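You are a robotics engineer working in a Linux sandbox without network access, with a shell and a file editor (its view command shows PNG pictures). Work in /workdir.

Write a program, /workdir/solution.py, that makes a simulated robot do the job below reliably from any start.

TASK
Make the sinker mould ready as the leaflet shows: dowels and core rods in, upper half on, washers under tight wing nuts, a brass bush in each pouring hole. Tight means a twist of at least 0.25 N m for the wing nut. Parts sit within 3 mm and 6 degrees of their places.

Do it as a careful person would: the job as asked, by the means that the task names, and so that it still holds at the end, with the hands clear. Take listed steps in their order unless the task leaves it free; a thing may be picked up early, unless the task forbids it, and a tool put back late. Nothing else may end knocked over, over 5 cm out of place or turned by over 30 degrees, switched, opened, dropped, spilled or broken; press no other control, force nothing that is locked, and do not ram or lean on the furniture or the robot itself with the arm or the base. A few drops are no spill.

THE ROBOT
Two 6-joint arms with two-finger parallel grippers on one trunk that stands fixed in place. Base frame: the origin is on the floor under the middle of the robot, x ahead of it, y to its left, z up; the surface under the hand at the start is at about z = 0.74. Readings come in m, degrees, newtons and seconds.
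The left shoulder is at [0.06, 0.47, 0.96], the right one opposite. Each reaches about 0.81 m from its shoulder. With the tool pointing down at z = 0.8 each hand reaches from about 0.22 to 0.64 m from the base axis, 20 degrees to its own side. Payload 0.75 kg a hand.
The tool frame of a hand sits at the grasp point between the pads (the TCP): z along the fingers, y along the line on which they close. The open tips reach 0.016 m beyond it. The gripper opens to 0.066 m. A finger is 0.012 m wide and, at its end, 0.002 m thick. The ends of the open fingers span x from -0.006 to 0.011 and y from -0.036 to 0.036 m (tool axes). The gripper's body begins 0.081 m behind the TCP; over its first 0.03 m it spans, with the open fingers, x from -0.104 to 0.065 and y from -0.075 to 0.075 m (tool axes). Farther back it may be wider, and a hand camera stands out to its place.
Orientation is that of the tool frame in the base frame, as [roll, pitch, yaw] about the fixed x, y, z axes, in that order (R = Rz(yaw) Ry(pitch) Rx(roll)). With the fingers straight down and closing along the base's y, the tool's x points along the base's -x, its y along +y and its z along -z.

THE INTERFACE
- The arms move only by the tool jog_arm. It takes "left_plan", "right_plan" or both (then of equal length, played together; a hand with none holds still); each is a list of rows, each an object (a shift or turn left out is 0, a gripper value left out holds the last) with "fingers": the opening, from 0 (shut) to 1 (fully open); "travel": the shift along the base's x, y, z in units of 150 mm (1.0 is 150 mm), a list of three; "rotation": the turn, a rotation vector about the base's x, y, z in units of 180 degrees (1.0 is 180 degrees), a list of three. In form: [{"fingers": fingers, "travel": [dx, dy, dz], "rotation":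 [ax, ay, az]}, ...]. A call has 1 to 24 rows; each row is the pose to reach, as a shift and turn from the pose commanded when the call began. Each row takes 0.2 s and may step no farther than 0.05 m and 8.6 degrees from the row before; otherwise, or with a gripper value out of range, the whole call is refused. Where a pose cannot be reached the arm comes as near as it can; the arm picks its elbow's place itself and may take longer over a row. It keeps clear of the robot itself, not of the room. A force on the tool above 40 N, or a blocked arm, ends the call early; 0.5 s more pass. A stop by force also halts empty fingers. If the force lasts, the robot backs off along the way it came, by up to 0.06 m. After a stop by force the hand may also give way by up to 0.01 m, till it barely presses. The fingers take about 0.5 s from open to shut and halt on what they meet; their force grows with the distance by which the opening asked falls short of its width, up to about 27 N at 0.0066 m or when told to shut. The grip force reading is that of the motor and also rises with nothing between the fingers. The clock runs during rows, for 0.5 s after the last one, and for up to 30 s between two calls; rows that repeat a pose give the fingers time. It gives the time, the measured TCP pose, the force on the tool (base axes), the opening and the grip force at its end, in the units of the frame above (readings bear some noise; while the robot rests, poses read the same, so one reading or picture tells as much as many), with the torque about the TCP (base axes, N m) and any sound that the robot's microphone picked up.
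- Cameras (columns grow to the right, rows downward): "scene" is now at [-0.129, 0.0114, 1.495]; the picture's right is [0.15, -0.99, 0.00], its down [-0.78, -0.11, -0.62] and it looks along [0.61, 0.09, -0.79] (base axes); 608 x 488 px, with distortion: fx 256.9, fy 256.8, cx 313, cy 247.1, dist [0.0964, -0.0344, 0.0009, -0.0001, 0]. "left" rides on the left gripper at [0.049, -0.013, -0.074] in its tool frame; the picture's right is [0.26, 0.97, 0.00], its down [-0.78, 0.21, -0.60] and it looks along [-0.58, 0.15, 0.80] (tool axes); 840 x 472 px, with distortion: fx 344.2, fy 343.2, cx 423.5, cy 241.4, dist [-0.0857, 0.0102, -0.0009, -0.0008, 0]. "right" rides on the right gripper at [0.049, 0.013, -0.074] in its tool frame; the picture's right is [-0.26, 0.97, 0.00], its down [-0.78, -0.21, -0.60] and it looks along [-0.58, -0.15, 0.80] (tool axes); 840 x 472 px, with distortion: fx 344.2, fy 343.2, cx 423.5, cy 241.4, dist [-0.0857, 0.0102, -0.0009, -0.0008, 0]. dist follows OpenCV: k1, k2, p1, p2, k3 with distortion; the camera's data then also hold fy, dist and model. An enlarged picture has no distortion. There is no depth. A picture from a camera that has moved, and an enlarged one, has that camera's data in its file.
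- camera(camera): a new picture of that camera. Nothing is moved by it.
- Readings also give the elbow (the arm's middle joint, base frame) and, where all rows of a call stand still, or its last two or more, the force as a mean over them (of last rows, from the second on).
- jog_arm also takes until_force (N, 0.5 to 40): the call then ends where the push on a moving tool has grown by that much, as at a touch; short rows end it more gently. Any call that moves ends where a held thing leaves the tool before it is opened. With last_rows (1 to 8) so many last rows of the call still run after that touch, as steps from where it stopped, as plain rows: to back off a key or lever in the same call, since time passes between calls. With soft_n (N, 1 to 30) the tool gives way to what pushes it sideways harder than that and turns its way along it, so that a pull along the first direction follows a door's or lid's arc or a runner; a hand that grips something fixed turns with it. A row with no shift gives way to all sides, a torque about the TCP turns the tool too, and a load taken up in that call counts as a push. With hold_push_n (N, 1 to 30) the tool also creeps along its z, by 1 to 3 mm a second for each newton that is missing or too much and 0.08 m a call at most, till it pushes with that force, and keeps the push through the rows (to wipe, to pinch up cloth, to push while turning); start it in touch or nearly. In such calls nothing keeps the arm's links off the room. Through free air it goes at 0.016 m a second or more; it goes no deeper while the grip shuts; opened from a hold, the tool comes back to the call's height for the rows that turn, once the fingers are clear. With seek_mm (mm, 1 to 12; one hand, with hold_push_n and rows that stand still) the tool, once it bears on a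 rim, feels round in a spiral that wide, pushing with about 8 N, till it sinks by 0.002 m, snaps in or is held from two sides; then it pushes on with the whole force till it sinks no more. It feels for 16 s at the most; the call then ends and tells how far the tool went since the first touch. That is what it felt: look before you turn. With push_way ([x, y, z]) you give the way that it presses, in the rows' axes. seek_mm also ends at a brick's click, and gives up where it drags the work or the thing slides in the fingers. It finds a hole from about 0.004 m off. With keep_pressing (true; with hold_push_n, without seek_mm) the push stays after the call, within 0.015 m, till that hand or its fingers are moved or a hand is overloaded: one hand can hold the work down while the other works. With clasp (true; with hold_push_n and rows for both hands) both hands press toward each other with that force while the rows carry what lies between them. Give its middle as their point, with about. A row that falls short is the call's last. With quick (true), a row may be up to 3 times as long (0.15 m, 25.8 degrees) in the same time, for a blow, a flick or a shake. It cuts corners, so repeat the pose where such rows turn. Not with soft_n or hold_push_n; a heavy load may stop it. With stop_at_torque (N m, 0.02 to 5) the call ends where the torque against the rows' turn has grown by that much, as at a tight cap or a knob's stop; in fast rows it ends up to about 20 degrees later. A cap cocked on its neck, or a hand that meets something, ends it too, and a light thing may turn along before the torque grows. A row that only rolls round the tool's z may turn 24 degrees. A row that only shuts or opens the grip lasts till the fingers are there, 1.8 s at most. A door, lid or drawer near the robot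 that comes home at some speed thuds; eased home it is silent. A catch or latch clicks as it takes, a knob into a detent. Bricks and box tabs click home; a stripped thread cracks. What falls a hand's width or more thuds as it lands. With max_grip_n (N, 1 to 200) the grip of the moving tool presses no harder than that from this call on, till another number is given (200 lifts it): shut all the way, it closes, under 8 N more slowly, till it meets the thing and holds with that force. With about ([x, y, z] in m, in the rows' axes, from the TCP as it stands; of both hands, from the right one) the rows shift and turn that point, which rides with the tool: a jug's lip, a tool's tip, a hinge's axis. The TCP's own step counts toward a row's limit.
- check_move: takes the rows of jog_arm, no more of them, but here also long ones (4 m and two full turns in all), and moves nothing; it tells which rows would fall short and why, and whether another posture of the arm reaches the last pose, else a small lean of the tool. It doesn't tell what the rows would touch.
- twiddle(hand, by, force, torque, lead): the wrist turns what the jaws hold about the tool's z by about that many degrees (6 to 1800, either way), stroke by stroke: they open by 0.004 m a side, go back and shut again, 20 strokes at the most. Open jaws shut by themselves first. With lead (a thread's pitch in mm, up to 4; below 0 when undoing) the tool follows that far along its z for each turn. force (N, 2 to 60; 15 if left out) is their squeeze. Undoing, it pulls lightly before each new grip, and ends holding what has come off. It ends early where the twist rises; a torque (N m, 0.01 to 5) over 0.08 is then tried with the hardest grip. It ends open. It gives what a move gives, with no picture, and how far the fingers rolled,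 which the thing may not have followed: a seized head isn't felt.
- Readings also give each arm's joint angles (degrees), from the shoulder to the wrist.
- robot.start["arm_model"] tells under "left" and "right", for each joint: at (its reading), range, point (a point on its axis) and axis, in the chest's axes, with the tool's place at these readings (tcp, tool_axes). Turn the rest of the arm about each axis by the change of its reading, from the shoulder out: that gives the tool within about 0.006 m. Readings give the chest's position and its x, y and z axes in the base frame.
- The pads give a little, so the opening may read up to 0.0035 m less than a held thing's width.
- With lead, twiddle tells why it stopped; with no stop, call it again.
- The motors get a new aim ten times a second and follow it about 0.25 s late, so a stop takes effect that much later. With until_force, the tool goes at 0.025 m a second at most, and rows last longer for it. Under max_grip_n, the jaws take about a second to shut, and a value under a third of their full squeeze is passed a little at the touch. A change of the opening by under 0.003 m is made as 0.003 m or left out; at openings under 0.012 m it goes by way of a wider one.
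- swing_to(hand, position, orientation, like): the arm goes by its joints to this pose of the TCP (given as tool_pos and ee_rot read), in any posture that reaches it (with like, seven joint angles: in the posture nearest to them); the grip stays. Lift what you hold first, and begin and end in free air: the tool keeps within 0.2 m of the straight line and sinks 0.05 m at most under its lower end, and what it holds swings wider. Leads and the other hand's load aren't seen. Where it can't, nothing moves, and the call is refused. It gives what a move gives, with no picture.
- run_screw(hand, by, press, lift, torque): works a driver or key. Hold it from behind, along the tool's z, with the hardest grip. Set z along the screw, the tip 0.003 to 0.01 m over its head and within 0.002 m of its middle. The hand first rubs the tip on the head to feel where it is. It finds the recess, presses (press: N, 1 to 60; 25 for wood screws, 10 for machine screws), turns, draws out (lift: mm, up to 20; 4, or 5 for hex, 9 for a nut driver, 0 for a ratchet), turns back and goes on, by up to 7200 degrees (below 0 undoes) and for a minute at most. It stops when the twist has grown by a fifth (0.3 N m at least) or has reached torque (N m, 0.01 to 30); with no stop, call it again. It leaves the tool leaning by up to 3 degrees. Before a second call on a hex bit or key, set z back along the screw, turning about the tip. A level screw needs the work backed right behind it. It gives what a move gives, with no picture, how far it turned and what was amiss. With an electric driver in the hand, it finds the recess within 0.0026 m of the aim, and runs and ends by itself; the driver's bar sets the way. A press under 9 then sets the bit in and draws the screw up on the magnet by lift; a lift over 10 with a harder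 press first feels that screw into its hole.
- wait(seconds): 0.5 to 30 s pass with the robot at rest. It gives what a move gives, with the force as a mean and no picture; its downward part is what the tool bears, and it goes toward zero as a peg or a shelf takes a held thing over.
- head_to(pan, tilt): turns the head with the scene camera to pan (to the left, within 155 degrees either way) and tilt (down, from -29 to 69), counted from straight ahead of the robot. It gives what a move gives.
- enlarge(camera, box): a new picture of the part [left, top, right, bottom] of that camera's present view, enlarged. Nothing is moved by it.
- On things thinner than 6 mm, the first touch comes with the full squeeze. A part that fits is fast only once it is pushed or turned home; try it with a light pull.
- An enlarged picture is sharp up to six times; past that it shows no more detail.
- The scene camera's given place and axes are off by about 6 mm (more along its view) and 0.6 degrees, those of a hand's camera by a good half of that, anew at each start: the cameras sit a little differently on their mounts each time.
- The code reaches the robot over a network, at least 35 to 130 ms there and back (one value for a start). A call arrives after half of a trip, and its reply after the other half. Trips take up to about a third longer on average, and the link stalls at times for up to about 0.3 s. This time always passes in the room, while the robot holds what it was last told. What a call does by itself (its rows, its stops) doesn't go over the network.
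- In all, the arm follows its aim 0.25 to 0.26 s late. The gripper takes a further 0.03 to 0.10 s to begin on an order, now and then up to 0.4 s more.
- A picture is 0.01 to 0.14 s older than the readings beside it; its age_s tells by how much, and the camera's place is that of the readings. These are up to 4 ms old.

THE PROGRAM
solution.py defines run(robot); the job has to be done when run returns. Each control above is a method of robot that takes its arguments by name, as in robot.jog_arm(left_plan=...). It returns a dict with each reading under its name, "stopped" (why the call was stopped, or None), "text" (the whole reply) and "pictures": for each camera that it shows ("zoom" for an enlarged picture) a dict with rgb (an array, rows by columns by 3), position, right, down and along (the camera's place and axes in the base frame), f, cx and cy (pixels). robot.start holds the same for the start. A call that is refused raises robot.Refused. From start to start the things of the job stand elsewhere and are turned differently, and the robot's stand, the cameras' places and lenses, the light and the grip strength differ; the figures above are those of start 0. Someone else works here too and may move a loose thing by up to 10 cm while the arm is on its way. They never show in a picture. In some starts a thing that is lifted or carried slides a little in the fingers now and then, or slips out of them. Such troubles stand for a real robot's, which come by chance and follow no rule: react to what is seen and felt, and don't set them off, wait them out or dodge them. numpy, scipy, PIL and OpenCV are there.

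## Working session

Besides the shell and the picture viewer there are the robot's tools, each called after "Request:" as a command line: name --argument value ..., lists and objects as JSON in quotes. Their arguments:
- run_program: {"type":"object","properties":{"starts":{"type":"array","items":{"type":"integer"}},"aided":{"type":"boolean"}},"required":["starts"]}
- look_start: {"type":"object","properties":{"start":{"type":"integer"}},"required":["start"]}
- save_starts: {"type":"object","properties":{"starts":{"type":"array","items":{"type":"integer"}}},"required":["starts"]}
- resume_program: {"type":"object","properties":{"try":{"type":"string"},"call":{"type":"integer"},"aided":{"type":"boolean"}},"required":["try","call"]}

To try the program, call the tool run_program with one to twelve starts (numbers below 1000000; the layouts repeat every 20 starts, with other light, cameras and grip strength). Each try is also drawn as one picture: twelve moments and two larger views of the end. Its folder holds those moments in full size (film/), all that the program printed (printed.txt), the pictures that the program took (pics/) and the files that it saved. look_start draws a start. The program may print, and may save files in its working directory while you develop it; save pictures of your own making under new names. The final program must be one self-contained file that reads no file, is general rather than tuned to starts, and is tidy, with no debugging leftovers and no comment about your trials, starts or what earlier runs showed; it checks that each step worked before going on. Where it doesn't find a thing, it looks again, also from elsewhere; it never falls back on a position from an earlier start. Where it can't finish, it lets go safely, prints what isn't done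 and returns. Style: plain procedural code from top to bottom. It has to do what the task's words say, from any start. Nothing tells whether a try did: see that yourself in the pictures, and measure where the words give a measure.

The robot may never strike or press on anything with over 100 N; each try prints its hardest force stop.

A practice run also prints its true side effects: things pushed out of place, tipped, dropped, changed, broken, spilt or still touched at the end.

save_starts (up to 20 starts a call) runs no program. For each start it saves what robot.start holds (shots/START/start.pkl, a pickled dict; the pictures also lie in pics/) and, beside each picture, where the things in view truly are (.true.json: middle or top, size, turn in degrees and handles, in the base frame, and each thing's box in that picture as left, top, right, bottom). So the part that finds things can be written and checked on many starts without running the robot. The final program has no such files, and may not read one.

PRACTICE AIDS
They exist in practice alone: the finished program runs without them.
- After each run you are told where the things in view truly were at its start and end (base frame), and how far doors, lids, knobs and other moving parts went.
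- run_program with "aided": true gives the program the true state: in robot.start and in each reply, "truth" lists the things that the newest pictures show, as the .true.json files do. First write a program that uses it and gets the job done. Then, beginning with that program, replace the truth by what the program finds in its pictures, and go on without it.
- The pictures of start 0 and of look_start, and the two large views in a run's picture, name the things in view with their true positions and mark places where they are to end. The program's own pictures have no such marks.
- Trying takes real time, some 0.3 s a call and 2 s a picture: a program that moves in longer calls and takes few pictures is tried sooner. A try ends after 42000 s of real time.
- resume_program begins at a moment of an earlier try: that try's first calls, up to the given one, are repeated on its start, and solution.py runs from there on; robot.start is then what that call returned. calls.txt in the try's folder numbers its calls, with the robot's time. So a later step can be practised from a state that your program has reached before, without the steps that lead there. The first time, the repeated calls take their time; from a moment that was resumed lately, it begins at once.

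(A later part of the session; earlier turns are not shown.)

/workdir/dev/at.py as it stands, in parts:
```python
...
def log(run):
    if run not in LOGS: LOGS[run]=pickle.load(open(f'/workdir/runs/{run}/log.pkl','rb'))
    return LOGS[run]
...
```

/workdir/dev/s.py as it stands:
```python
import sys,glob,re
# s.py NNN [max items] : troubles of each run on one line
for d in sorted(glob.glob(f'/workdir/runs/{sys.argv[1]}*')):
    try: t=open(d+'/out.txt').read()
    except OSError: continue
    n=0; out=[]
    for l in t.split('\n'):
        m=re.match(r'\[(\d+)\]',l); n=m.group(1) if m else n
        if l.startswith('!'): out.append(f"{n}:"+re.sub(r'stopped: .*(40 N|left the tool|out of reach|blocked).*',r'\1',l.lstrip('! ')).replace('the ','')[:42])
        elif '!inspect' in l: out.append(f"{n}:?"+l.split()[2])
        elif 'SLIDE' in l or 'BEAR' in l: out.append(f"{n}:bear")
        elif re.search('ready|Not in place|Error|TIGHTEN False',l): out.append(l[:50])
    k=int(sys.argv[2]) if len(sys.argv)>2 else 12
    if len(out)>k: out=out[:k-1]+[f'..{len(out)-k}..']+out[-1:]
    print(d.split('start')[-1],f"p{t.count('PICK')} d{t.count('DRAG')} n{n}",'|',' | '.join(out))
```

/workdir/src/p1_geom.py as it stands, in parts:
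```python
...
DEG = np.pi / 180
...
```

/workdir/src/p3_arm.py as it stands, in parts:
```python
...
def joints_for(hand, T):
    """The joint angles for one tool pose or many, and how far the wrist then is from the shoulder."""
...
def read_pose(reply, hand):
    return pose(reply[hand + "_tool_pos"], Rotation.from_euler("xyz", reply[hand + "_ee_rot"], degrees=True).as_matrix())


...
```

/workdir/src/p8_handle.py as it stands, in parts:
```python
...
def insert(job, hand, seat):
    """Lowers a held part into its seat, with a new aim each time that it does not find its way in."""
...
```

```bash
cd /workdir; python3 dev/s.py 041 16; cat dev/trace.py; cat dev/e6.py; cat dev/mk.sh; cat dev/w.sh
```

```text
120 p21 d1 n1115 | 696:out of left hand's reach | 751:left arm left tool | 772:left arm stopped: stopped (left hand): for | 779:left arm 40 N | 779:left arm blocked | 800:left arm stopped: stopped (left hand): for | 806:FORGET | The mould is ready.
121 p15 d12 n1156 | 97:right arm 40 N | 113:right arm 40 N | 128:right arm 40 N | 143:right arm blocked | 158:right arm 40 N | 172:right arm 40 N | 186:right arm 40 N | 198:right arm 40 N | 210:right arm 40 N | 222:right arm 40 N | 235:right arm 40 N | 500:fingers missed rod | 1072:no nut is to be had | 1086:no nut is to be had | 1097:no nut is to be had | ..3.. | Not in place: 1 nut, 5 bush
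126 p24 d4 n1229 | 93:left arm left tool | 107:left arm left tool | 394:a rod has left its seat | 456:right arm 40 N | 459:right arm blocked | 459:right arm blocked | 459:right arm 40 N | 459:right arm 40 N | 459:right arm 40 N | 464:right arm 40 N | 464:right arm 40 N | 464:right arm 40 N | 464:right arm 40 N | 464:right arm 40 N | 469:right arm 40 N | ..2.. | The mould is ready.
127 p24 d5 n1183 | 81:right arm left tool | 97:right arm 40 N | 132:left arm 40 N | 348:rod does not sit right | The mould is ready.
128 p0 d1 n90 | 
129 p21 d5 n1295 | 352:rod is not where it was | 669:left arm left tool | 690:nut is not where it was | 708:?nut#14 | 712:left arm 40 N | 740:left arm left tool | 741:FORGET | 780:?nut#14 | 796:?nut#14 | 895:?nut#14 | 900:?nut#14 | 904:?nut#14 | 910:?nut#14 | 914:?nut#14 | 918:?nut#14 | ..5.. | The mould is ready.
130 p23 d9 n1332 | 95:right arm left tool | 106:right arm left tool | 118:right arm left tool | 170:right arm left tool | 181:right arm left tool | 308:rod is not where it was | 681:right arm left tool | 795:left arm 40 N | 948:nut is not where it was | 967:right arm stopped: stopped (right hand): f | 974:right arm 40 N | 994:right arm stopped: stopped (right hand): f | 1015:nut is not where it was | 1015:FORGET | [1150] TIGHTEN False [0.3, 0.24, 0.16, 0.26, 0.3,  | The mould is ready.
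131 p24 d2 n1145 | 619:right arm out of reach | 912:left arm left tool | The mould is ready.
132 p15 d4 n873 | 238:rod does not sit right | 281:rod does not sit right | 326:rod does not sit right | 405:rod does not sit right | 448:rod does not sit right | 492:rod does not sit right | 572:rod does not sit right | 617:rod does not sit right | 676:rod does not sit right | 721:rod does not sit right | 721:FORGET | 870:rod does not sit right | Not in place: 3 rod, 1 upper, 2 washer, 2 nut, 5 b
133 p0 d2 n109 | 79:left arm left tool | 98:left arm out of reach | 109:out of left hand's reach | 109:out of left hand's reach | 109:out of left hand's reach | 109:out of left hand's reach | 109:out of left hand's reach | 109:out of left hand's reach | 109:out of left hand's reach | 109:out of left hand's reach | 109:out of left hand's reach | 109:out of left hand's reach | 109:out of left hand's reach | 109:out of left hand's reach | 109:out of left hand's reach | ..17.. | Not in place: 2 dowel, 5 rod, 1 upper, 2 washer, 2
134 p19 d2 n1059 | 533:right arm left tool | 616:left arm left tool | 652:?nut#13 | 655:nut is not where it was | 673:nut is not where it was | 673:FORGET | The mould is ready.
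135 p21 d2 n1018 | 348:rod does not sit right | 660:nut does not go down | The mould is ready.

# ---- tracing
PEND=[]; TRUTH=[]
def flush(job):
    while PEND: v,n=PEND.pop(); overlay(job,v,f'v{n}')
def wrap(name):
    def deco(f):
        old=globals()[name]; globals()[name]=lambda *a,**k: f(old,*a,**k)
    return deco
def P(job,*a): print(f'[{_n(job)}]',*a)
def mm(v): return np.round(np.asarray(v)*1e3,1).tolist()
def ck(job): flush(job); save(job,f'c{_n(job)}')
def terr(job,th):
    if th.T is None: return ''
    L=job.robot._log; T=place_of(job,th); tr=next((e[2]['truth'] for e in L[::-1] if 'truth' in e[2]),[])
    c=[(np.array(t['centre'])-(th.kind in('base','mould'))*.03*EZ,t['tilt']) for t in tr if NAMES.get(t['name'])==th.kind.replace('mould','base')]
    if not c: return f'tilt {angle_between(T[:3,2],EZ)/DEG:.0f}'
    p,tilt=min(c,key=lambda x:np.linalg.norm(x[0]-T[:3,3]))
    return f'err{mm(T[:3,3]-p)} tilt {angle_between(T[:3,2],EZ)/DEG:.0f}/{tilt:.0f}'
def nm(job,th): return f'{th.kind}#{job.things.index(th)}'
@wrap('look')
def _(old,job,hand,*a):
    flush(job); v=old(job,hand,*a); PEND.append((v,_n(job))); return v
@wrap('calibrate')
def _(old,job): old(job); P(job,'CALIBRATED',[(t.kind,terr(job,t)) for t in known(job,'base','upper')],(job.error[ZEROS['left']]/DEG).round(1),(job.error[ZEROS['right']]/DEG).round(1))
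@wrap('glance')
def _(old,job,p):
    flush(job); v=old(job,p); PEND.append((v,_n(job))); return v
@wrap('send')
def _(old,job,*a,**k): flush(job); return old(job,*a,**k)
@wrap('swing')
def _(old,job,*a,**k): flush(job); return old(job,*a,**k)
@wrap('follow_up')
def _(old,job,view,th,*a):
    T0=th.T; f=old(job,view,th,*a)
    P(job,'  see',th.kind,'held' if th.hand else '',f'{f.support:.2f} w{f.weight:.0f}' if f else 'NOT SEEN',np.round(gap(th.T,T0)*U6,1).tolist(),terr(job,th)); return f
@wrap('inspect')
def _(old,job,th):
    T0=th.T; old(job,th); P(job,'inspect' if th.sure else '!inspect',nm(job,th),th.sure,mm(T0[:3,3]),mm((th.T-T0)[:3,3]) if th.T is not None else None,terr(job,th))
@wrap('discover')
def _(old,job,view):
    m=missing(job); old(job,view)
    if m and len(m)<20: P(job,'discover',view.camera,[(nm(job,t),mm(t.T[:3,3])) if t.T is not None else nm(job,t) for t in m])
    elif m: P(job,'discover first, missing',[nm(job,t) for t in missing(job)])
@wrap('survey')
def _(old,job):
    ck(job); s=[t for t in loose(job) if t.sure]; old(job); P(job,'SURVEY doubts',[nm(job,t) for t in s if not t.sure]); overlay(job,job.scene,f'v{_n(job)}')
@wrap('pick_up')
def _(old,job,m,route):
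    P(job,'PICK',nm(job,m.thing),mm(m.thing.T[:3,3]),'up',m.thing.T[2,:3].round(2).tolist(),m.hand,'grip',[g is m.grip for g in GRIPS[m.thing.kind]].index(True),f'cost {m.cost:.1f}/{m.effort:.1f}')
    return old(job,m,route)
@wrap('set_jaws')
def _(old,job,hand,o): old(job,hand,o); P(job,'  jaws',round(o*1e3,1),'->',round(job.arms[hand].opening*1e3,1),'N',job.robot._log[-1][2][hand+'_finger_force'])
@wrap('misfit')
def _(old,job,th,goal):
    r=old(job,th,goal); P(job,'  misfit',mm(r),'F',job.arms[th.hand].force if th.hand else ''); return r
@wrap('set_down')
def _(old,job,hand,route,i,turned):
    goal=route.places[i]@turned
    P(job,'SET DOWN',mm(goal[:3,3]),goal[2,:3].round(1),'q',(readings_for(job,hand,goal@inverse(job.arms[hand].held.T))[0]/DEG).round()); return old(job,hand,route,i,turned)
@wrap('insert')
def _(old,job,hand,seat): P(job,'INSERT',mm(seat[:3,3])); return old(job,hand,seat)
@wrap('note_seat')
def _(old,job,th,seats):
    L=inverse(job.base.T)@th.T; seat=min(seats,key=lambda s:np.linalg.norm((s-L)[:3,3]))
    r=old(job,th,seats)
    if np.linalg.norm((L-seat)[:3,3])<.015 and th.sure: P(job,'SEATED' if r else '!UNSEATED',nm(job,th),np.round(gap(L,seat)*U6,1)[:3].tolist(),round(angle_between(L[:3,2],seat[:3,2])/DEG,1)); return r
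@wrap('move_part')
def _(old,job,*a): ck(job); return old(job,*a)
@wrap('run_down')
def _(old,job,*a): ck(job); return old(job,*a)
@wrap('clear_hands')
def _(old,job): ck(job); P(job,'CLEAR'); return old(job)
@wrap('forget')
def _(old,job): print('!FORGET') if hasattr(job,'P') else 0; return old(job)
@wrap('on_stud')
def _(old,job,hand,nut,**k):
    y=yaw_of(nut.T); r=old(job,hand,nut,**k); P(job,'  on stud %.1f yaw %.0f (%.0f)'%(r/MM,yaw_of(nut.T)/DEG,y/DEG),terr(job,nut)); return r
@wrap('tighten')
def _(old,job,hand):
    n=len(job.robot._log); r=old(job,hand); P(job,'TIGHTEN',r,[e[2][hand+'_moment'][2] for e in job.robot._log[n:]]); return r
@wrap('drag')
def _(old,job,s):
    ck(job); P(job,'DRAG',s.hand,s.end,len(s.states),'tool z',s.grip[:3,2].round(2),'to',s.states[-1]*[1e3,1e3,1/DEG]); old(job,s)
    P(job,'  base at',mm(job.base.T[:2,3]),round(yaw_of(job.base.T)/DEG,1))
class Trouble(Exception):
    def __str__(s): return '!! '+s.args[0]
@wrap('has_caught')
def _(old,job,hand):
    T=tool_of(job,hand); F=job.arms[hand].force; r=old(job,hand); P(job,'CAUGHT' if r else '!NOT CAUGHT',mm((tool_of(job,hand)-T)[:3,3]),F,job.arms[hand].force); return r
MOST_IDLE=4
cd /workdir; if [ "$1" = e0 ]; then cat src/p[1-9]_*.py dev/aid.py > solution.py; else cat src/p[1-9]_*.py dev/aid.py dev/trace.py dev/$1.py dev/logwrap.py > solution.py; fi; python3 dev/undef.py
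# window of a log: w.sh run from to [width] [extra grep -v]
grep -v "^  File\|^    \|^Trace" /workdir/runs/$1/out.txt | awk -v a=$2 -v b=$3 '/^\[[0-9]/{n=substr($1,2)+0} n>=a&&n<=b' | grep -v "see base\|see mould\|see nut board\|see rod board${5:+\\|$5}" | cut -c1-${4:-150}
```

```bash
cd /workdir; bash dev/w.sh 041_start133 60 109 170 | head -40; cat dev/rd.py; python3 dev/rd.py 041_start133 left 84 109; cat dev/at.py
```

```text
[60] inspect rod#6 True [461.6, 265.4, 758.1] [-0.8, -0.3, 1.2] err[7.9, -3.0, 1.3] tilt 90/0
[62] inspect rod#7 True [460.3, 311.5, 758.2] [-0.9, -0.4, 1.1] err[7.4, -2.9, 1.3] tilt 90/0
[64] inspect rod#9 True [459.4, 357.8, 757.5] [-1.0, -0.7, 1.6] err[8.4, -2.9, 1.1] tilt 90/0
[66] inspect bush#17 True [490.9, 440.6, 752.0] [-0.1, 0.3, -0.1] err[8.8, -3.1, 0.9] tilt 179/180
[68] inspect bush#15 True [648.3, 389.7, 751.9] [-6.7, 0.3, -0.5] err[7.6, -3.0, 0.4] tilt 88/90
[70] inspect bush#16 True [574.0, 269.4, 763.9] [-2.5, -1.1, 2.7] err[7.5, -3.7, 1.6] tilt 1/0
[72] inspect bush#18 True [575.2, 223.3, 764.0] [-2.6, -1.1, 2.8] err[7.6, -3.9, 1.8] tilt 1/0
[74] inspect bush#19 True [532.8, 190.0, 761.5] [-2.2, -1.0, 2.8] err[7.6, -3.0, 1.4] tilt 0/0
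[74] DRAG left -1 9 tool z [ 0.17  0.   -0.98] to [427.66  26.5  -38.06]
[79]   jaws 0.0 -> 51.9 N 33.1
!! the left arm stopped: stopped in row 3 (left hand): the held thing left the tool; the commanded pose is now the measured one
[88]   jaws 66.0 -> 65.9 N 0.0
[90]   base at [446.9, 15.6] -36.3
[90] DRAG left 1 9 tool z [ 0.5   0.   -0.87] to [403.55 -20.08 -55.3 ]
[98]   jaws 0.0 -> 51.9 N 33.0
!! the left arm stopped: out of reach
[109]   jaws 66.0 -> 65.9 N 0.0
!! out of the left hand's reach
[109] CLEAR
!! out of the left hand's reach
!! out of the left hand's reach
!! out of the left hand's reach
!! out of the left hand's reach
!! out of the left hand's reach
[109] CLEAR
!! out of the left hand's reach
!! out of the left hand's reach
!! out of the left hand's reach
!! out of the left hand's reach
!! out of the left hand's reach
[109] CLEAR
!! out of the left hand's reach
!! out of the left hand's reach
!! out of the left hand's reach
!! out of the left hand's reach
!! out of the left hand's reach
[109] CLEAR
!! out of the left hand's reach
!! out of the left hand's reach
!! out of the left hand's reach
import sys,pickle; sys.path.insert(0,'/workdir')
from solution import *
# rd.py run hand a b : readings
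L=pickle.load(open(f'/workdir/runs/{sys.argv[1]}/log.pkl','rb')); h=sys.argv[2]
for n in range(int(sys.argv[3]),int(sys.argv[4])+1):
    k,a,r=L[n]
    if h+'_tool_pos' in r and (h+'_plan' in a or a.get('hand')==h):
        T=read_pose(r,h); q,re=joints_for(h,T)
        print(n,k[:3],len(a.get(h+'_plan',[])),(T[:3,3]*1e3).round().astype(int),'z',T[:3,2].round(2),'reach %.3f'%re,'F',np.round(r[h+'_wrist_force']).astype(int),'o%.1f'%(r[h+'_opening']*1e3),(r['stopped'] or '')[:20])
84 jog 3 [372  82 778] z [ 0.14 -0.12 -0.98] reach 0.463 F [ 19 -21 -10] o51.9 
85 jog 3 [365  91 779] z [ 0.14 -0.12 -0.98] reach 0.451 F [ 19 -20  -9] o51.9 
86 jog 3 [358  98 780] z [ 0.14 -0.12 -0.98] reach 0.441 F [ 16 -19  -8] o51.9 
87 jog 3 [341 112 772] z [ 0.11 -0.09 -0.99] reach 0.427 F [ 2 -4  1] o0.0 stopped in row 3 (le
88 jog 1 [340 112 772] z [ 0.11 -0.09 -0.99] reach 0.427 F [0 0 1] o65.9 
89 jog 9 [343 107 849] z [ 0.12 -0.11 -0.99] reach 0.436 F [ 1  0 -7] o65.9 
91 jog 10 [346 103 947] z [ 0.13 -0.13 -0.98] reach 0.466 F [ 0  0 -7] o65.9 
92 swi 0 [346 103 947] z [ 0.13 -0.13 -0.98] reach 0.466 F [ 4 -5 -3] o65.9 
93 jog 20 [507 -14 854] z [ 0.37 -0.29 -0.88] reach 0.570 F [-12  14   1] o65.9 
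94 jog 4 [527 -22 834] z [ 0.4  -0.31 -0.86] reach 0.580 F [-15  15   3] o65.9 
96 jog 5 [532 -26 800] z [ 0.4  -0.31 -0.86] reach 0.585 F [-14  16   3] o65.9 
97 jog 6 [534 -27 776] z [ 0.4  -0.31 -0.86] reach 0.586 F [-11  12   5] o65.9 
98 jog 1 [533 -27 774] z [ 0.4  -0.31 -0.86] reach 0.586 F [-12  12   4] o51.9 
99 jog 3 [524 -37 774] z [ 0.4  -0.33 -0.86] reach 0.586 F [ 25 -10 -12] o52.3 
100 jog 3 [505 -53 774] z [ 0.38 -0.34 -0.86] reach 0.586 F [-3 24 -2] o52.6 
101 jog 3 [496 -61 772] z [ 0.38 -0.35 -0.86] reach 0.586 F [-4 25  0] o53.0 
102 jog 3 [482 -71 772] z [ 0.36 -0.35 -0.86] reach 0.586 F [ 23 -11  -7] o53.4 
103 jog 3 [470 -79 772] z [ 0.35 -0.37 -0.86] reach 0.585 F [ 19 -10 -14] o53.8 
104 jog 3 [450 -95 774] z [ 0.33 -0.39 -0.86] reach 0.585 F [ -6  18 -13] o54.2 
105 jog 3 [450 -95 773] z [ 0.31 -0.4  -0.86] reach 0.585 F [ 12 -15  -8] o53.4 
106 jog 3 [450 -95 773] z [ 0.31 -0.41 -0.86] reach 0.584 F [ 14 -22  -7] o53.4 
107 jog 3 [451 -95 774] z [ 0.31 -0.41 -0.86] reach 0.584 F [  4 -11 -10] o53.0 
108 jog 3 [451 -94 774] z [ 0.31 -0.41 -0.86] reach 0.584 F [  8 -21  -8] o53.0 
109 jog 1 [457 -92 775] z [ 0.32 -0.41 -0.85] reach 0.584 F [  9 -18  -7] o65.9 
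import sys,glob,json,re,os,pickle,time; sys.path.insert(0,'/workdir')
import solution as S
from solution import *
def pic(f):
    p=json.load(open(f)); p['rgb']=cv2.imread(f[:-4]+'png')[...,::-1].copy(); return p
LOGS={}
def log(run):
    if run not in LOGS: LOGS[run]=pickle.load(open(f'/workdir/runs/{run}/log.pkl','rb'))
    return LOGS[run]
def picfile(run,n):
    L=log(run); want=L[n][2]['pictures']['zoom']['position']; k=sum(1 for e in L[:n+1] if 'zoom' in e[2].get('pictures',{}))
    return sorted(glob.glob(f'/workdir/runs/{run}/pics/*_zoom.json'),key=lambda f:int(f.split('/')[-1].split('_')[0]))[k-1]
def view_at(job,run,n,besides=None):
    L=log(run); h=L[n][1]['camera']; note_readings(job,next(e[2] for e in L[n::-1] if 'left_tool_pos' in e[2]))
    v=make_view(pic(picfile(run,n)),h)
    if h!='scene': study(job,v,besides)
    return v
def state(run,ck): return load(None,f'/workdir/runs/{run}/c{ck}.pkl')
```

```bash
cd /workdir; bash dev/mk.sh e0; cat dev/aid.py | head -60; python3 - <<'E'
import sys; sys.path.insert(0,'dev')
from at import *
L=log('041_start133')
for n in range(99,110):
    k,a,r=L[n]
    T=read_pose(r,'left'); q,re=joints_for('left',T)
    print(n,(q/DEG).round(1),r['left_joint angles'] if 'left_joint angles' in r else '')
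print(L[108][2]['text'][:900])
E
```

```text
# ---- practice helpers
np.set_printoptions(precision=2,suppress=True,linewidth=200)
import pickle,time,os
U6=np.repeat([1e3,1/DEG],3)
NAMES={'sinker mould base':'base','core rod':'rod','brass sprue bush':'bush','upper mould half':'upper','steel dowel':'dowel','thick washer':'washer','wing nut':'nut'}
def ori(p,yaw=0,tilt=0): return pose(p)@spin(2,yaw*DEG)@spin(1,tilt*DEG)@DOWN
class _P(pickle.Pickler):
    def persistent_id(s,o): return 'R' if o is Record else None
class _U(pickle.Unpickler):
    def persistent_load(s,i): return Record
def _n(job): return getattr(job.robot,'_n',0)
def save(job,name):
    r,v=job.robot,getattr(job,'scene',None); job.robot=None
    if v is not None:
        if not hasattr(v,'file'): v.file=f'scene{getattr(r,"_n",0)}.jpg'; cv2.imwrite(v.file,v.smooth.astype(np.uint8),[1,97]); v.dir=os.getcwd()
        job.scene=Record(**{k:x for k,x in vars(v).items() if k not in('smooth','level','edges','colours')})
    _P(open(name+'.pkl','wb')).dump(job); job.robot,job.scene=r,v
def load(robot,f):
    job=_U(open(f,'rb')).load(); job.robot=robot; v=getattr(job,'scene',None)
    if v is not None:
        import glob
        g=[x for x in [os.path.dirname(f)+'/'+v.file]+sorted(glob.glob('/workdir/runs/*_'+os.path.dirname(f).split('_')[-1]+'/'+v.file))[::-1] if os.path.exists(x)]
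        v.smooth=cv2.imread(g[0]).astype(np.float32); v.level=cv2.GaussianBlur(v.smooth,(0,0),5); v.edges=v.colours=None; v.screens=[]
    return job
def overlay(job,view,name):
    aim_view(job,view); im=(255*(view.smooth/255)**.7).astype(np.uint8)
    for th in known(job)+(fingers_of(job,view.camera) if view.camera!='scene' else []):
        for u,v in outline(view,FORMS[th.kind],place_of(job,th),blockers_for(job,view,th))[2]: cv2.circle(im,(int(u*16),int(v*16)),8,(255,0,255),-1,cv2.LINE_AA,4)
    cv2.imwrite(name+'.jpg',im[...,::-1])
99 [-49.   65.3  41.1   7.2  43.2 166.5] [49.0, 65.5, 0.0, 40.9, -7.2, 43.2, -166.5]
100 [-50.9  65.4  41.1   6.5  43.3 167.2] [50.9, 65.5, 0.0, 40.9, -6.5, 43.3, -167.2]
101 [-52.   65.6  40.8   7.   43.4 167.7] [52.0, 65.9, 0.0, 40.5, -7.1, 43.6, -167.6]
102 [-53.3  65.7  40.6   6.3  43.9 168.8] [53.3, 65.8, 0.0, 40.4, -6.3, 43.8, -168.8]
103 [-54.5  65.2  41.7   6.2  42.9 169.5] [54.5, 65.5, 0.0, 41.4, -6.2, 43.0, -169.6]
104 [-56.4  65.2  41.4   4.9  43.2 171.5] [56.4, 65.4, 0.0, 41.1, -4.9, 43.3, -171.5]
105 [-55.9  65.1  41.6   2.8  42.6 174.4] [55.9, 65.3, 0.0, 41.5, -2.8, 42.5, -174.4]
106 [-55.8  65.   42.1   2.3  42.  175.5] [55.8, 65.1, 0.0, 42.0, -2.3, 41.9, -175.6]
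107 [-55.8  64.9  42.    2.5  42.2 176. ] [55.8, 65.0, 0.0, 42.0, -2.5, 42.0, -176.0]
108 [-55.8  64.9  42.2   2.7  42.  176.1] [55.8, 65.0, 0.0, 42.1, -2.6, 41.9, -176.2]
109 [-55.4  64.7  42.5   3.   41.5 175.8] [55.4, 64.9, 0.0, 42.2, -3.0, 41.5, -175.8]
time: 174.0
left_tool_pos: [0.4512, -0.0944, 0.7735]
left_ee_rot: [-179.4, -31.0, -53.5]
left_wrist_force: [8.0, -20.7, -8.2]
left_moment: [0.09, 0.43, -0.27]
left_opening: 0.053
left_finger_force: 32.6
left_joint angles: [55.8, 65.0, 0.0, 42.1, -2.6, 41.9, -176.2]
left_elbow: [0.227, 0.224, 1.0329]
left hand out of reach, approached as far as the arm can: row 2 (row 2: joint 6 at its end (1 is at the shoulder); short by 0.008 m and 1.0 degrees)
right_tool_pos: [0.2472, -0.4708, 1.048]
right_ee_rot: [-179.8, 0.0, 179.7]
right_wrist_force: [0.0, 0.2, 0.8]
right_moment: [-0.03, -0.02, -0.01]
right_opening: 0.0659
right_finger_force: 0.2
right_joint angles: [0.0, -32.9, 0.0, 122.2, -0.2, 90.6, 0.2]
right_elbow: [-0.0529, -0.47, 1.2439]
left joints allow a turn about the tool's z of: [0.0, -350.0]
chest position: [-0.0001, -0.0001, 0.9601]
chest axes: [[1.0, 0.0, 0.0001], [0.0, 1.0, 0.0], [-
```

```bash
cd /workdir; bash dev/w.sh 041_start121 70 260 150 "inspect\|jaws" | head -60; python3 dev/rd.py 041_start121 right 78 128
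```

```text
[74] DRAG left -1 9 tool z [ 0.  0. -1.] to [428.29 -13.18  -0.77]
[90]   base at [430.6, -15.8] -0.9
[90] DRAG right -1 7 tool z [ 0.  0. -1.] to [467.37 -52.11  12.53]
!! the right arm stopped: stopped in row 3 (right hand): the force on the tool passed its limit at 40 N (the readings are from after the stop); the co
[106]   base at [440.8, -37.3] 5.5
[106] DRAG right -1 5 tool z [ 0.  0. -1.] to [484.29 -50.41  12.08]
!! the right arm stopped: stopped in row 3 (right hand): the force on the tool passed its limit at 40 N (the readings are from after the stop); the co
[121]   base at [441.4, -36.5] 5.6
[121] DRAG right -1 4 tool z [ 0.  0. -1.] to [476.28 -47.06  10.77]
!! the right arm stopped: stopped in row 3 (right hand): the force on the tool passed its limit at 40 N (the readings are from after the stop); the co
[136]   base at [441.8, -36.0] 5.6
[136] DRAG right -1 4 tool z [ 0.  0. -1.] to [470.3  -51.88  12.42]
!! the right arm stopped: stopped in row 3 (right hand): the arm was blocked; the commanded pose is now the measured one
[151]   base at [441.8, -37.2] 6.0
[151] DRAG right -1 4 tool z [ 0.  0. -1.] to [476.68 -47.69  11.25]
!! the right arm stopped: stopped in row 3 (right hand): the force on the tool passed its limit at 40 N (the readings are from after the stop); the co
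[165]   base at [442.0, -37.8] 6.0
[165] DRAG right -1 4 tool z [ 0.  0. -1.] to [476.86 -48.31  11.26]
!! the right arm stopped: stopped in row 3 (right hand): the force on the tool passed its limit at 40 N (the readings are from after the stop); the co
[179]   base at [442.4, -37.4] 6.1
[179] DRAG right -1 3 tool z [ 0.  0. -1.] to [471.55 -40.85   8.42]
!! the right arm stopped: stopped in row 3 (right hand): the force on the tool passed its limit at 40 N (the readings are from after the stop); the co
[191]   base at [442.4, -37.3] 6.1
[191] DRAG right -1 3 tool z [ 0.  0. -1.] to [471.59 -40.79   8.42]
!! the right arm stopped: stopped in row 3 (right hand): the force on the tool passed its limit at 40 N (the readings are from after the stop); the co
[203]   base at [442.5, -37.5] 6.1
[203] DRAG right -1 3 tool z [ 0.  0. -1.] to [471.69 -40.91   8.44]
!! the right arm stopped: stopped in row 3 (right hand): the force on the tool passed its limit at 40 N (the readings are from after the stop); the co
[215]   base at [442.6, -37.4] 6.1
[215] DRAG right -1 3 tool z [ 0.  0. -1.] to [471.77 -40.87   8.44]
!! the right arm stopped: stopped in row 2 (right hand): the force on the tool passed its limit at 40 N (the readings are from after the stop); the co
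[228]   base at [442.7, -37.5] 6.1
[228] DRAG right -1 3 tool z [ 0.  0. -1.] to [471.87 -40.96   8.5 ]
!! the right arm stopped: stopped in row 2 (right hand): the force on the tool passed its limit at 40 N (the readings are from after the stop); the co
[241]   base at [443.0, -37.4] 6.1
[255]   see upper  0.84 w300 [-0.0, -0.6, -0.2, 0.1, 0.0, 0.2] err[-0.4, 4.9, 0.3] tilt 0/0
[255] SURVEY doubts []
[255] PICK dowel#3 [459.9, -222.5, 767.3] up [-0.0, 0.01, 1.0] right grip 36 cost 0.0/0.0
[257]   see dowel  0.71 w59 [0.1, -0.0, 0.1, 0.0, -0.4, -0.1] err[-1.0, 4.5, 0.4] tilt 1/0
[259]   see dowel  0.78 w59 [0.1, -0.1, 0.1, -0.1, -0.5, -0.1] err[-0.9, 4.4, 0.5] tilt 1/0
92 jog 20 [351 -15 853] z [ 0.06  0.03 -1.  ] reach 0.537 F [ -8 -13   0] o66.0 
93 jog 2 [330  11 830] z [ 0.06  0.03 -1.  ] reach 0.545 F [ -7 -15   1] o66.0 
95 jog 6 [330  14 794] z [ 0.06  0.03 -1.  ] reach 0.544 F [1 2 4] o66.0 
96 jog 6 [330  14 769] z [ 0.06  0.03 -1.  ] reach 0.543 F [2 4 4] o66.0 
97 jog 1 [330  13 768] z [ 0.06  0.04 -1.  ] reach 0.542 F [0 0 7] o51.9 
98 jog 3 [339   0 767] z [ 0.07  0.01 -1.  ] reach 0.537 F [-4 14 -2] o52.2 
99 jog 3 [342 -10 767] z [ 0.07  0.02 -1.  ] reach 0.530 F [-5 20  0] o52.0 
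100 jog 3 [342 -15 767] z [ 0.06  0.03 -1.  ] reach 0.524 F [-7 24 -5] o51.9 
101 jog 3 [341 -20 767] z [ 0.06  0.02 -1.  ] reach 0.521 F [-13  22  -6] o51.9 
102 jog 3 [341 -23 767] z [ 0.07  0.02 -1.  ] reach 0.516 F [-11  30  -4] o52.0 
103 jog 3 [341 -22 767] z [ 0.08  0.03 -1.  ] reach 0.515 F [ 7 12  2] o52.0 stopped in row 3 (ri
104 jog 1 [340 -23 767] z [ 0.08  0.03 -1.  ] reach 0.515 F [-2 -2 -1] o66.0 
105 jog 9 [343 -17 849] z [ 0.09  0.04 -0.99] reach 0.525 F [-3 -2 -5] o66.0 
107 jog 10 [345 -13 949] z [ 0.1   0.06 -0.99] reach 0.551 F [-2 -2 -6] o66.0 
108 swi 0 [345 -13 950] z [ 0.1   0.06 -0.99] reach 0.551 F [ 3  5 -3] o66.0 
109 jog 6 [341 -20 831] z [ 0.07  0.04 -1.  ] reach 0.523 F [3 4 4] o66.0 
111 jog 5 [340 -21 794] z [ 0.06  0.03 -1.  ] reach 0.518 F [2 3 3] o66.0 
112 jog 6 [340 -22 769] z [ 0.07  0.04 -1.  ] reach 0.516 F [2 4 4] o66.0 
113 jog 1 [340 -22 769] z [ 0.06  0.03 -1.  ] reach 0.516 F [1 3 8] o51.9 
114 jog 3 [341 -23 769] z [ 0.06  0.03 -1.  ] reach 0.516 F [-32 -11   4] o51.9 
115 jog 3 [341 -23 770] z [ 0.07  0.03 -1.  ] reach 0.516 F [-17  23  -4] o51.9 
116 jog 3 [341 -24 770] z [ 0.07  0.03 -1.  ] reach 0.515 F [-34   0   4] o52.0 
117 jog 3 [342 -23 770] z [ 0.09  0.02 -1.  ] reach 0.515 F [-38  -2   2] o52.4 
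118 jog 3 [342 -21 770] z [ 0.09  0.02 -1.  ] reach 0.516 F [ 7 13  1] o52.5 stopped in row 3 (ri
119 jog 1 [341 -22 770] z [ 0.09  0.02 -1.  ] reach 0.516 F [ 0  2 -1] o65.5 
120 jog 9 [344 -16 853] z [ 0.1   0.04 -0.99] reach 0.526 F [-2 -3 -5] o65.5 
122 jog 10 [346 -12 948] z [ 0.11  0.05 -0.99] reach 0.552 F [ 0 -2 -6] o65.5 
123 swi 0 [346 -12 950] z [ 0.11  0.05 -0.99] reach 0.552 F [ 3  4 -2] o65.5 
124 jog 6 [336 -21 828] z [ 0.07  0.03 -1.  ] reach 0.519 F [2 3 2] o65.5 
126 jog 5 [339 -23 794] z [ 0.06  0.03 -1.  ] reach 0.516 F [0 1 2] o65.5 
127 jog 6 [341 -21 770] z [ 0.06  0.04 -1.  ] reach 0.517 F [-6 -8  2] o65.5 
128 jog 1 [341 -22 770] z [ 0.06  0.04 -1.  ] reach 0.517 F [ -8 -14   3] o51.9 
```

```bash
cd /workdir; ls runs/041_start121/v*.jpg | sed 's/.*\/v//;s/.jpg//' | sort -n | head -60 | tr '\n' ' '; ls runs/041_start121 | grep -v "^v\|^c[0-9]"; cat dev/m.py
```

```text
18 41 43 45 47 49 51 53 56 58 60 62 64 66 68 70 72 74 76 90 94 106 110 121 125 136 140 151 155 165 169 179 183 191 195 203 207 215 219 228 232 241 255 257 259 268 271 276 299 301 303 311 313 318 327 331 333 341 343 348 calls.txt
film
film.png
log.pkl
out.txt
pics
printed.txt
scene1086.jpg
scene1097.jpg
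scene1108.jpg
scene1153.jpg
scene255.jpg
scene516.jpg
scene74.jpg
solution.py
import sys,cv2,numpy as np
# m.py run cols scale n1 n2 ... (n or n:x0,y0,x1,y1)
run,cols,sc=sys.argv[1],int(sys.argv[2]),float(sys.argv[3]); ims=[]
for a in sys.argv[4:]:
    n,*b=a.split(':'); r=run
    if '/' in n: r,n=n.split('/')
    im=cv2.imread(f'/workdir/runs/{r}/v{n}.jpg')
    if b: x0,y0,x1,y1=map(int,b[0].split(',')); im=im[y0:y1,x0:x1]
    im=cv2.resize(im,None,fx=sc,fy=sc,interpolation=cv2.INTER_AREA if sc<1 else cv2.INTER_CUBIC); cv2.putText(im,n,(4,16),0,.5,(0,255,255)); ims.append(im)
h=max(i.shape[0] for i in ims); w=max(i.shape[1] for i in ims); W=np.zeros((h*((len(ims)+cols-1)//cols),w*cols,3),np.uint8)
for k,i in enumerate(ims): W[(k//cols)*h:(k//cols)*h+i.shape[0],(k%cols)*w:(k%cols)*w+i.shape[1]]=i
cv2.imwrite('/workdir/m.png',W)
```

```bash
cd /workdir; python3 -c "
import cv2; print(cv2.imread('runs/041_start121/v255.jpg').shape)"; python3 dev/m.py 041_start121 1 0.6 74 255
```

```text
(861, 2980, 3)
```

View /workdir/m.png

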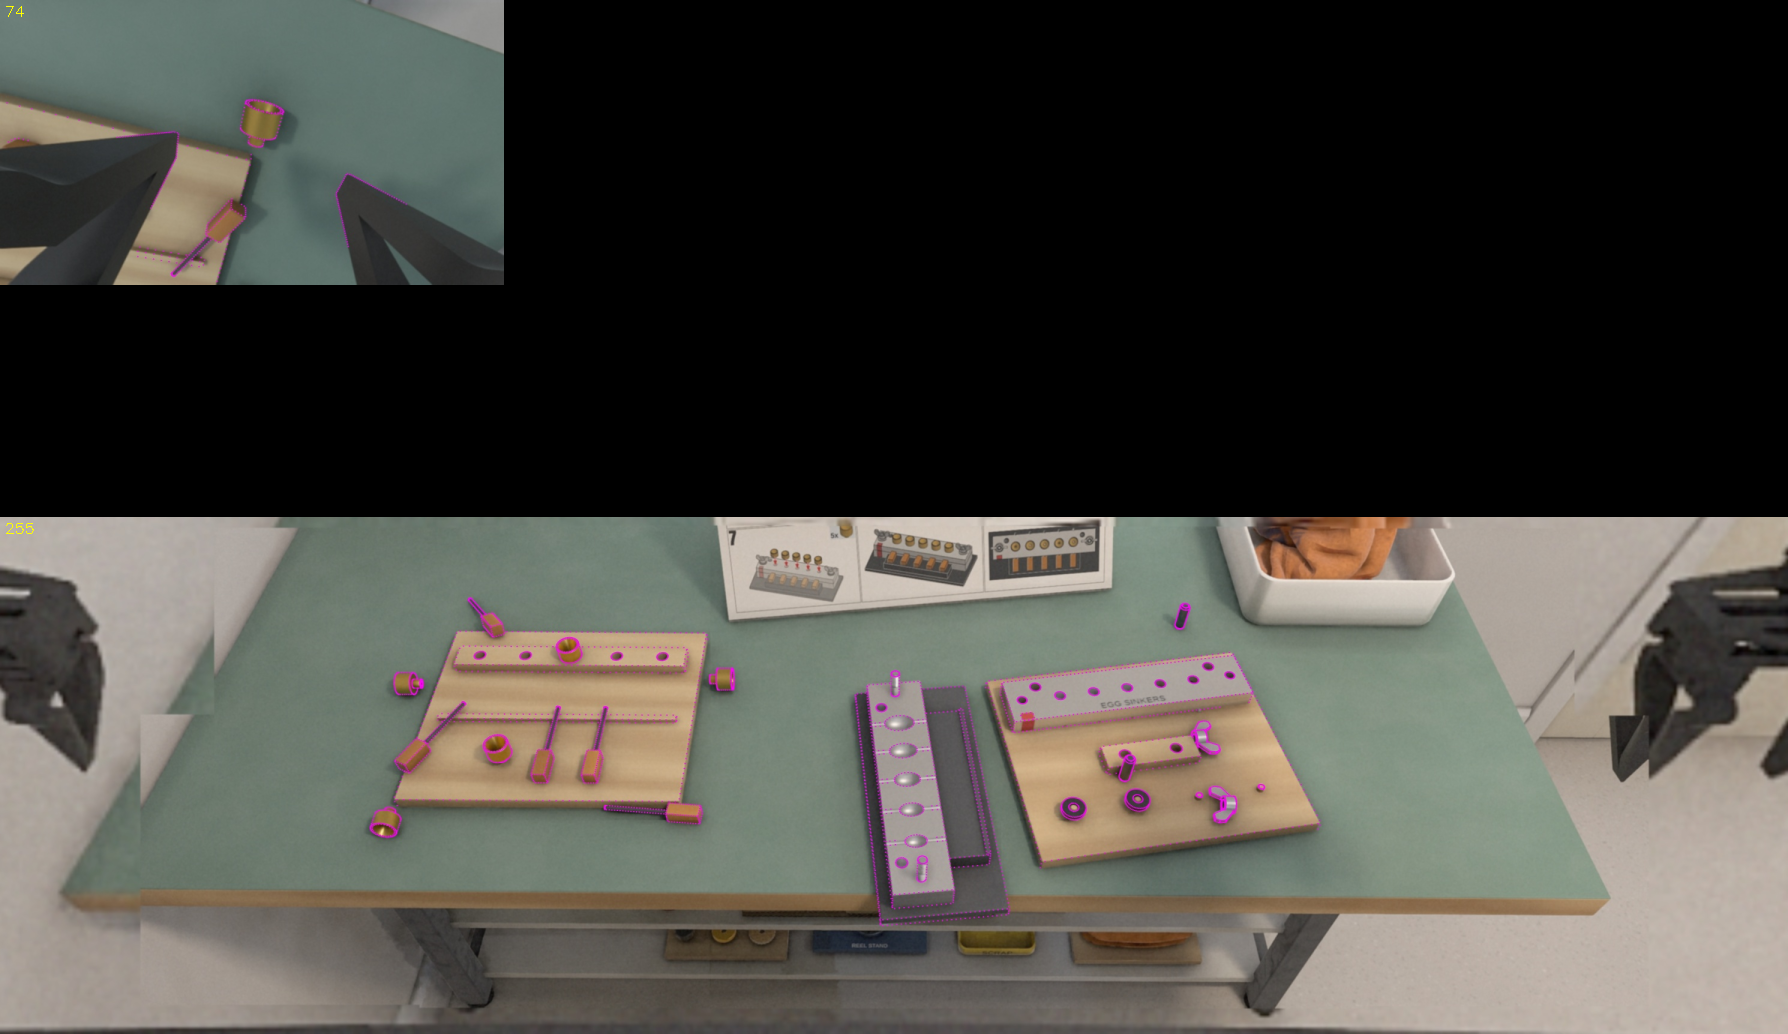

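```bash
cd /workdir; bash dev/w.sh 041_start121 780 1160 170 "jaws\|misfit\|on stud" | cut -c1-170 | tail -75
```

```text
[786] CAUGHT [-0.8, -1.6, 0.8] [-4.8 -7.   9.7] [ -7.7 -11.5 -15.7]
[858] TIGHTEN True [0.46, 0.5, 0.5, 0.65, 0.11, 0.14]
[861] SEATED nut#14 [-0.3, -0.1, 1.6] 0.1
[863]   see nut  0.79 w174 [1.9, -0.1, 0.3, -3.1, 17.8, 0.6] tilt 90
[874]   see nut  NOT SEEN [0.0, 0.0, 0.0, 0.0, 0.0, 0.0] tilt 90
[876] inspect nut#13 True [505.4, -324.3, 759.8] [-1.7, 16.6, -1.6] tilt 77
[878]   see nut  NOT SEEN [0.0, 0.0, 0.0, 0.0, 0.0, 0.0] tilt 77
[890]   see nut  NOT SEEN [0.0, 0.0, 0.0, 0.0, 0.0, 0.0] tilt 91
[892] inspect nut#13 True [522.5, -316.6, 759.8] [-15.1, 10.4, 0.1] tilt 92
[894]   see nut  0.74 w178 [-0.0, 0.1, -0.1, -0.0, 0.8, 0.4] tilt 92
[904]   see nut  0.73 w175 [-6.6, 5.7, 0.5, 0.4, -0.1, -0.5] tilt 92
[906] inspect nut#13 True [519.3, -308.2, 760.3] [0.1, 0.4, -0.9] tilt 92
[908]   see nut  0.73 w170 [-0.1, -0.2, -0.2, 0.1, 0.9, 0.0] tilt 92
[919]   see nut  NOT SEEN [0.0, 0.0, 0.0, 0.0, 0.0, 0.0] tilt 91
[921] inspect nut#13 True [527.0, -289.7, 759.8] [-8.6, -24.8, -0.8] tilt 93
[923]   see nut  0.64 w172 [0.1, -0.0, -0.7, 1.4, -3.6, -1.4] tilt 94
[935]   see nut  NOT SEEN [0.0, 0.0, 0.0, 0.0, 0.0, 0.0] tilt 91
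[937] inspect nut#13 True [553.3, -315.1, 759.8] [-31.8, 4.9, -0.1] tilt 93
[939]   see nut  0.71 w167 [-0.0, 0.0, -0.2, -1.2, 4.4, 1.0] tilt 93
[950]   see nut  NOT SEEN [0.0, 0.0, 0.0, 0.0, 0.0, 0.0] tilt 91
[952] inspect nut#13 True [513.8, -291.8, 759.8] [2.1, -24.8, -0.7] tilt 97
[954]   see nut  0.69 w142 [0.2, 0.2, -0.5, 4.4, 0.1, -0.6] tilt 101
[966]   see nut  NOT SEEN [0.0, 0.0, 0.0, 0.0, 0.0, 0.0] tilt 101
[968] inspect nut#13 True [534.6, -308.9, 758.6] [-15.4, -4.7, 1.1] tilt 95
[970]   see nut  0.72 w176 [0.1, -0.0, 0.3, 0.5, 3.5, 0.4] tilt 95
[980]   see nut  NOT SEEN [0.0, 0.0, 0.0, 0.0, 0.0, 0.0] tilt 92
[982] inspect nut#13 True [554.6, -278.3, 759.8] [-35.1, -35.1, 0.5] tilt 95
[984]   see nut  0.71 w165 [-0.0, -0.0, -0.6, 0.5, 8.0, -0.5] tilt 94
[995]   see nut  NOT SEEN [0.0, 0.0, 0.0, 0.0, 0.0, 0.0] tilt 92
[997] inspect nut#13 True [533.6, -327.7, 759.8] [-11.4, 12.8, -0.2] tilt 93
[999]   see nut  0.73 w170 [0.0, 0.4, -0.8, -0.3, 0.9, 0.3] tilt 93
[1010]   see nut  0.66 w92 [9.2, 7.2, 2.3, 2.0, -3.2, 1.6] tilt 94
[1012] inspect nut#13 True [517.0, -321.8, 762.1] [2.0, 2.3, -2.9] tilt 97
[1014]   see nut  NOT SEEN [0.0, 0.0, 0.0, 0.0, 0.0, 0.0] tilt 97
[1026]   see nut  NOT SEEN [0.0, 0.0, 0.0, 0.0, 0.0, 0.0] tilt 91
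[1028] inspect nut#13 True [494.1, -344.3, 759.8] [23.1, 23.0, 0.2] tilt 119
[1030]   see nut  0.79 w161 [0.1, 0.2, -0.3, 0.7, 0.5, 0.3] tilt 119
[1040]   see nut  NOT SEEN [0.0, 0.0, 0.0, 0.0, 0.0, 0.0] tilt 119
[1042] inspect nut#13 True [549.6, -307.8, 759.7] [-31.6, -13.7, -0.6] tilt 96
[1044]   see nut  NOT SEEN [0.0, 0.0, 0.0, 0.0, 0.0, 0.0] tilt 96
[1056]   see nut  NOT SEEN [0.0, 0.0, 0.0, 0.0, 0.0, 0.0] tilt 91
[1058] inspect nut#13 True [503.2, -336.1, 759.8] [13.3, 12.8, 0.0] tilt 117
[1060]   see nut  0.79 w161 [-0.0, 0.1, -0.2, 1.6, 0.3, 0.2] tilt 118
[1070]   see nut  NOT SEEN [0.0, 0.0, 0.0, 0.0, 0.0, 0.0] tilt 118
[1072] inspect nut#13 True [535.0, -330.8, 759.7] [-18.1, 7.1, -0.0] tilt 119
!! no nut is to be had
[1072] CLEAR
[1086] SURVEY doubts []
!! no nut is to be had
[1086] CLEAR
[1097] SURVEY doubts []
!! no nut is to be had
[1097] CLEAR
[1108] SURVEY doubts []
!! no nut is to be had
[1108] CLEAR
!FORGET
[1119] discover scene [('nut#13', [511.9, -320.9, 759.1]), ('bush#15', [584.7, 166.2, 751.4]), ('bush#16', [408.7, 449.3, 750.9]), ('bush#17', [576.1, 476.3, 751.4]), ('b
[1119] SURVEY doubts []
[1140] CALIBRATED [] [-0.9 -0.1 -0.2  3.1  0.  -1.1] [-0.2 -0.3 -0.3  1.2  3.8 -2.2]
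[1142] inspect nut#13 True [512.0, -321.4, 758.7] [4.3, -2.4, -4.3] tilt 82
[1145] inspect bush#15 True [583.5, 165.6, 751.2] [0.2, -0.1, -0.1] err[-1.3, 2.5, 0.2] tilt 89/90
[1147] inspect bush#18 True [607.8, 316.7, 763.1] [-3.2, -1.4, 3.0] err[-1.5, 3.4, 1.1] tilt 1/0
[1149] inspect bush#19 True [477.2, 358.3, 763.5] [0.6, 0.3, -0.1] err[-0.1, 3.6, 0.5] tilt 6/0
[1151] inspect bush#16 True [407.1, 448.2, 750.7] [-0.6, -0.6, 0.8] err[-1.5, 2.6, 0.5] tilt 90/90
[1153] inspect bush#17 True [574.5, 475.6, 751.2] [0.1, 0.4, -0.3] err[-0.4, 3.9, -0.1] tilt 88/90
!! no nut is to be had
[1153] CLEAR
[1156] CLEAR
Not in place: 1 nut, 5 bush
```

```bash
cd /workdir; python3 dev/m.py 041_start121 4 0.55 863 874 876 892 894 904 908 919 923 935 939 950 1030 1040 1060 1070
```

```text
(no output)
```

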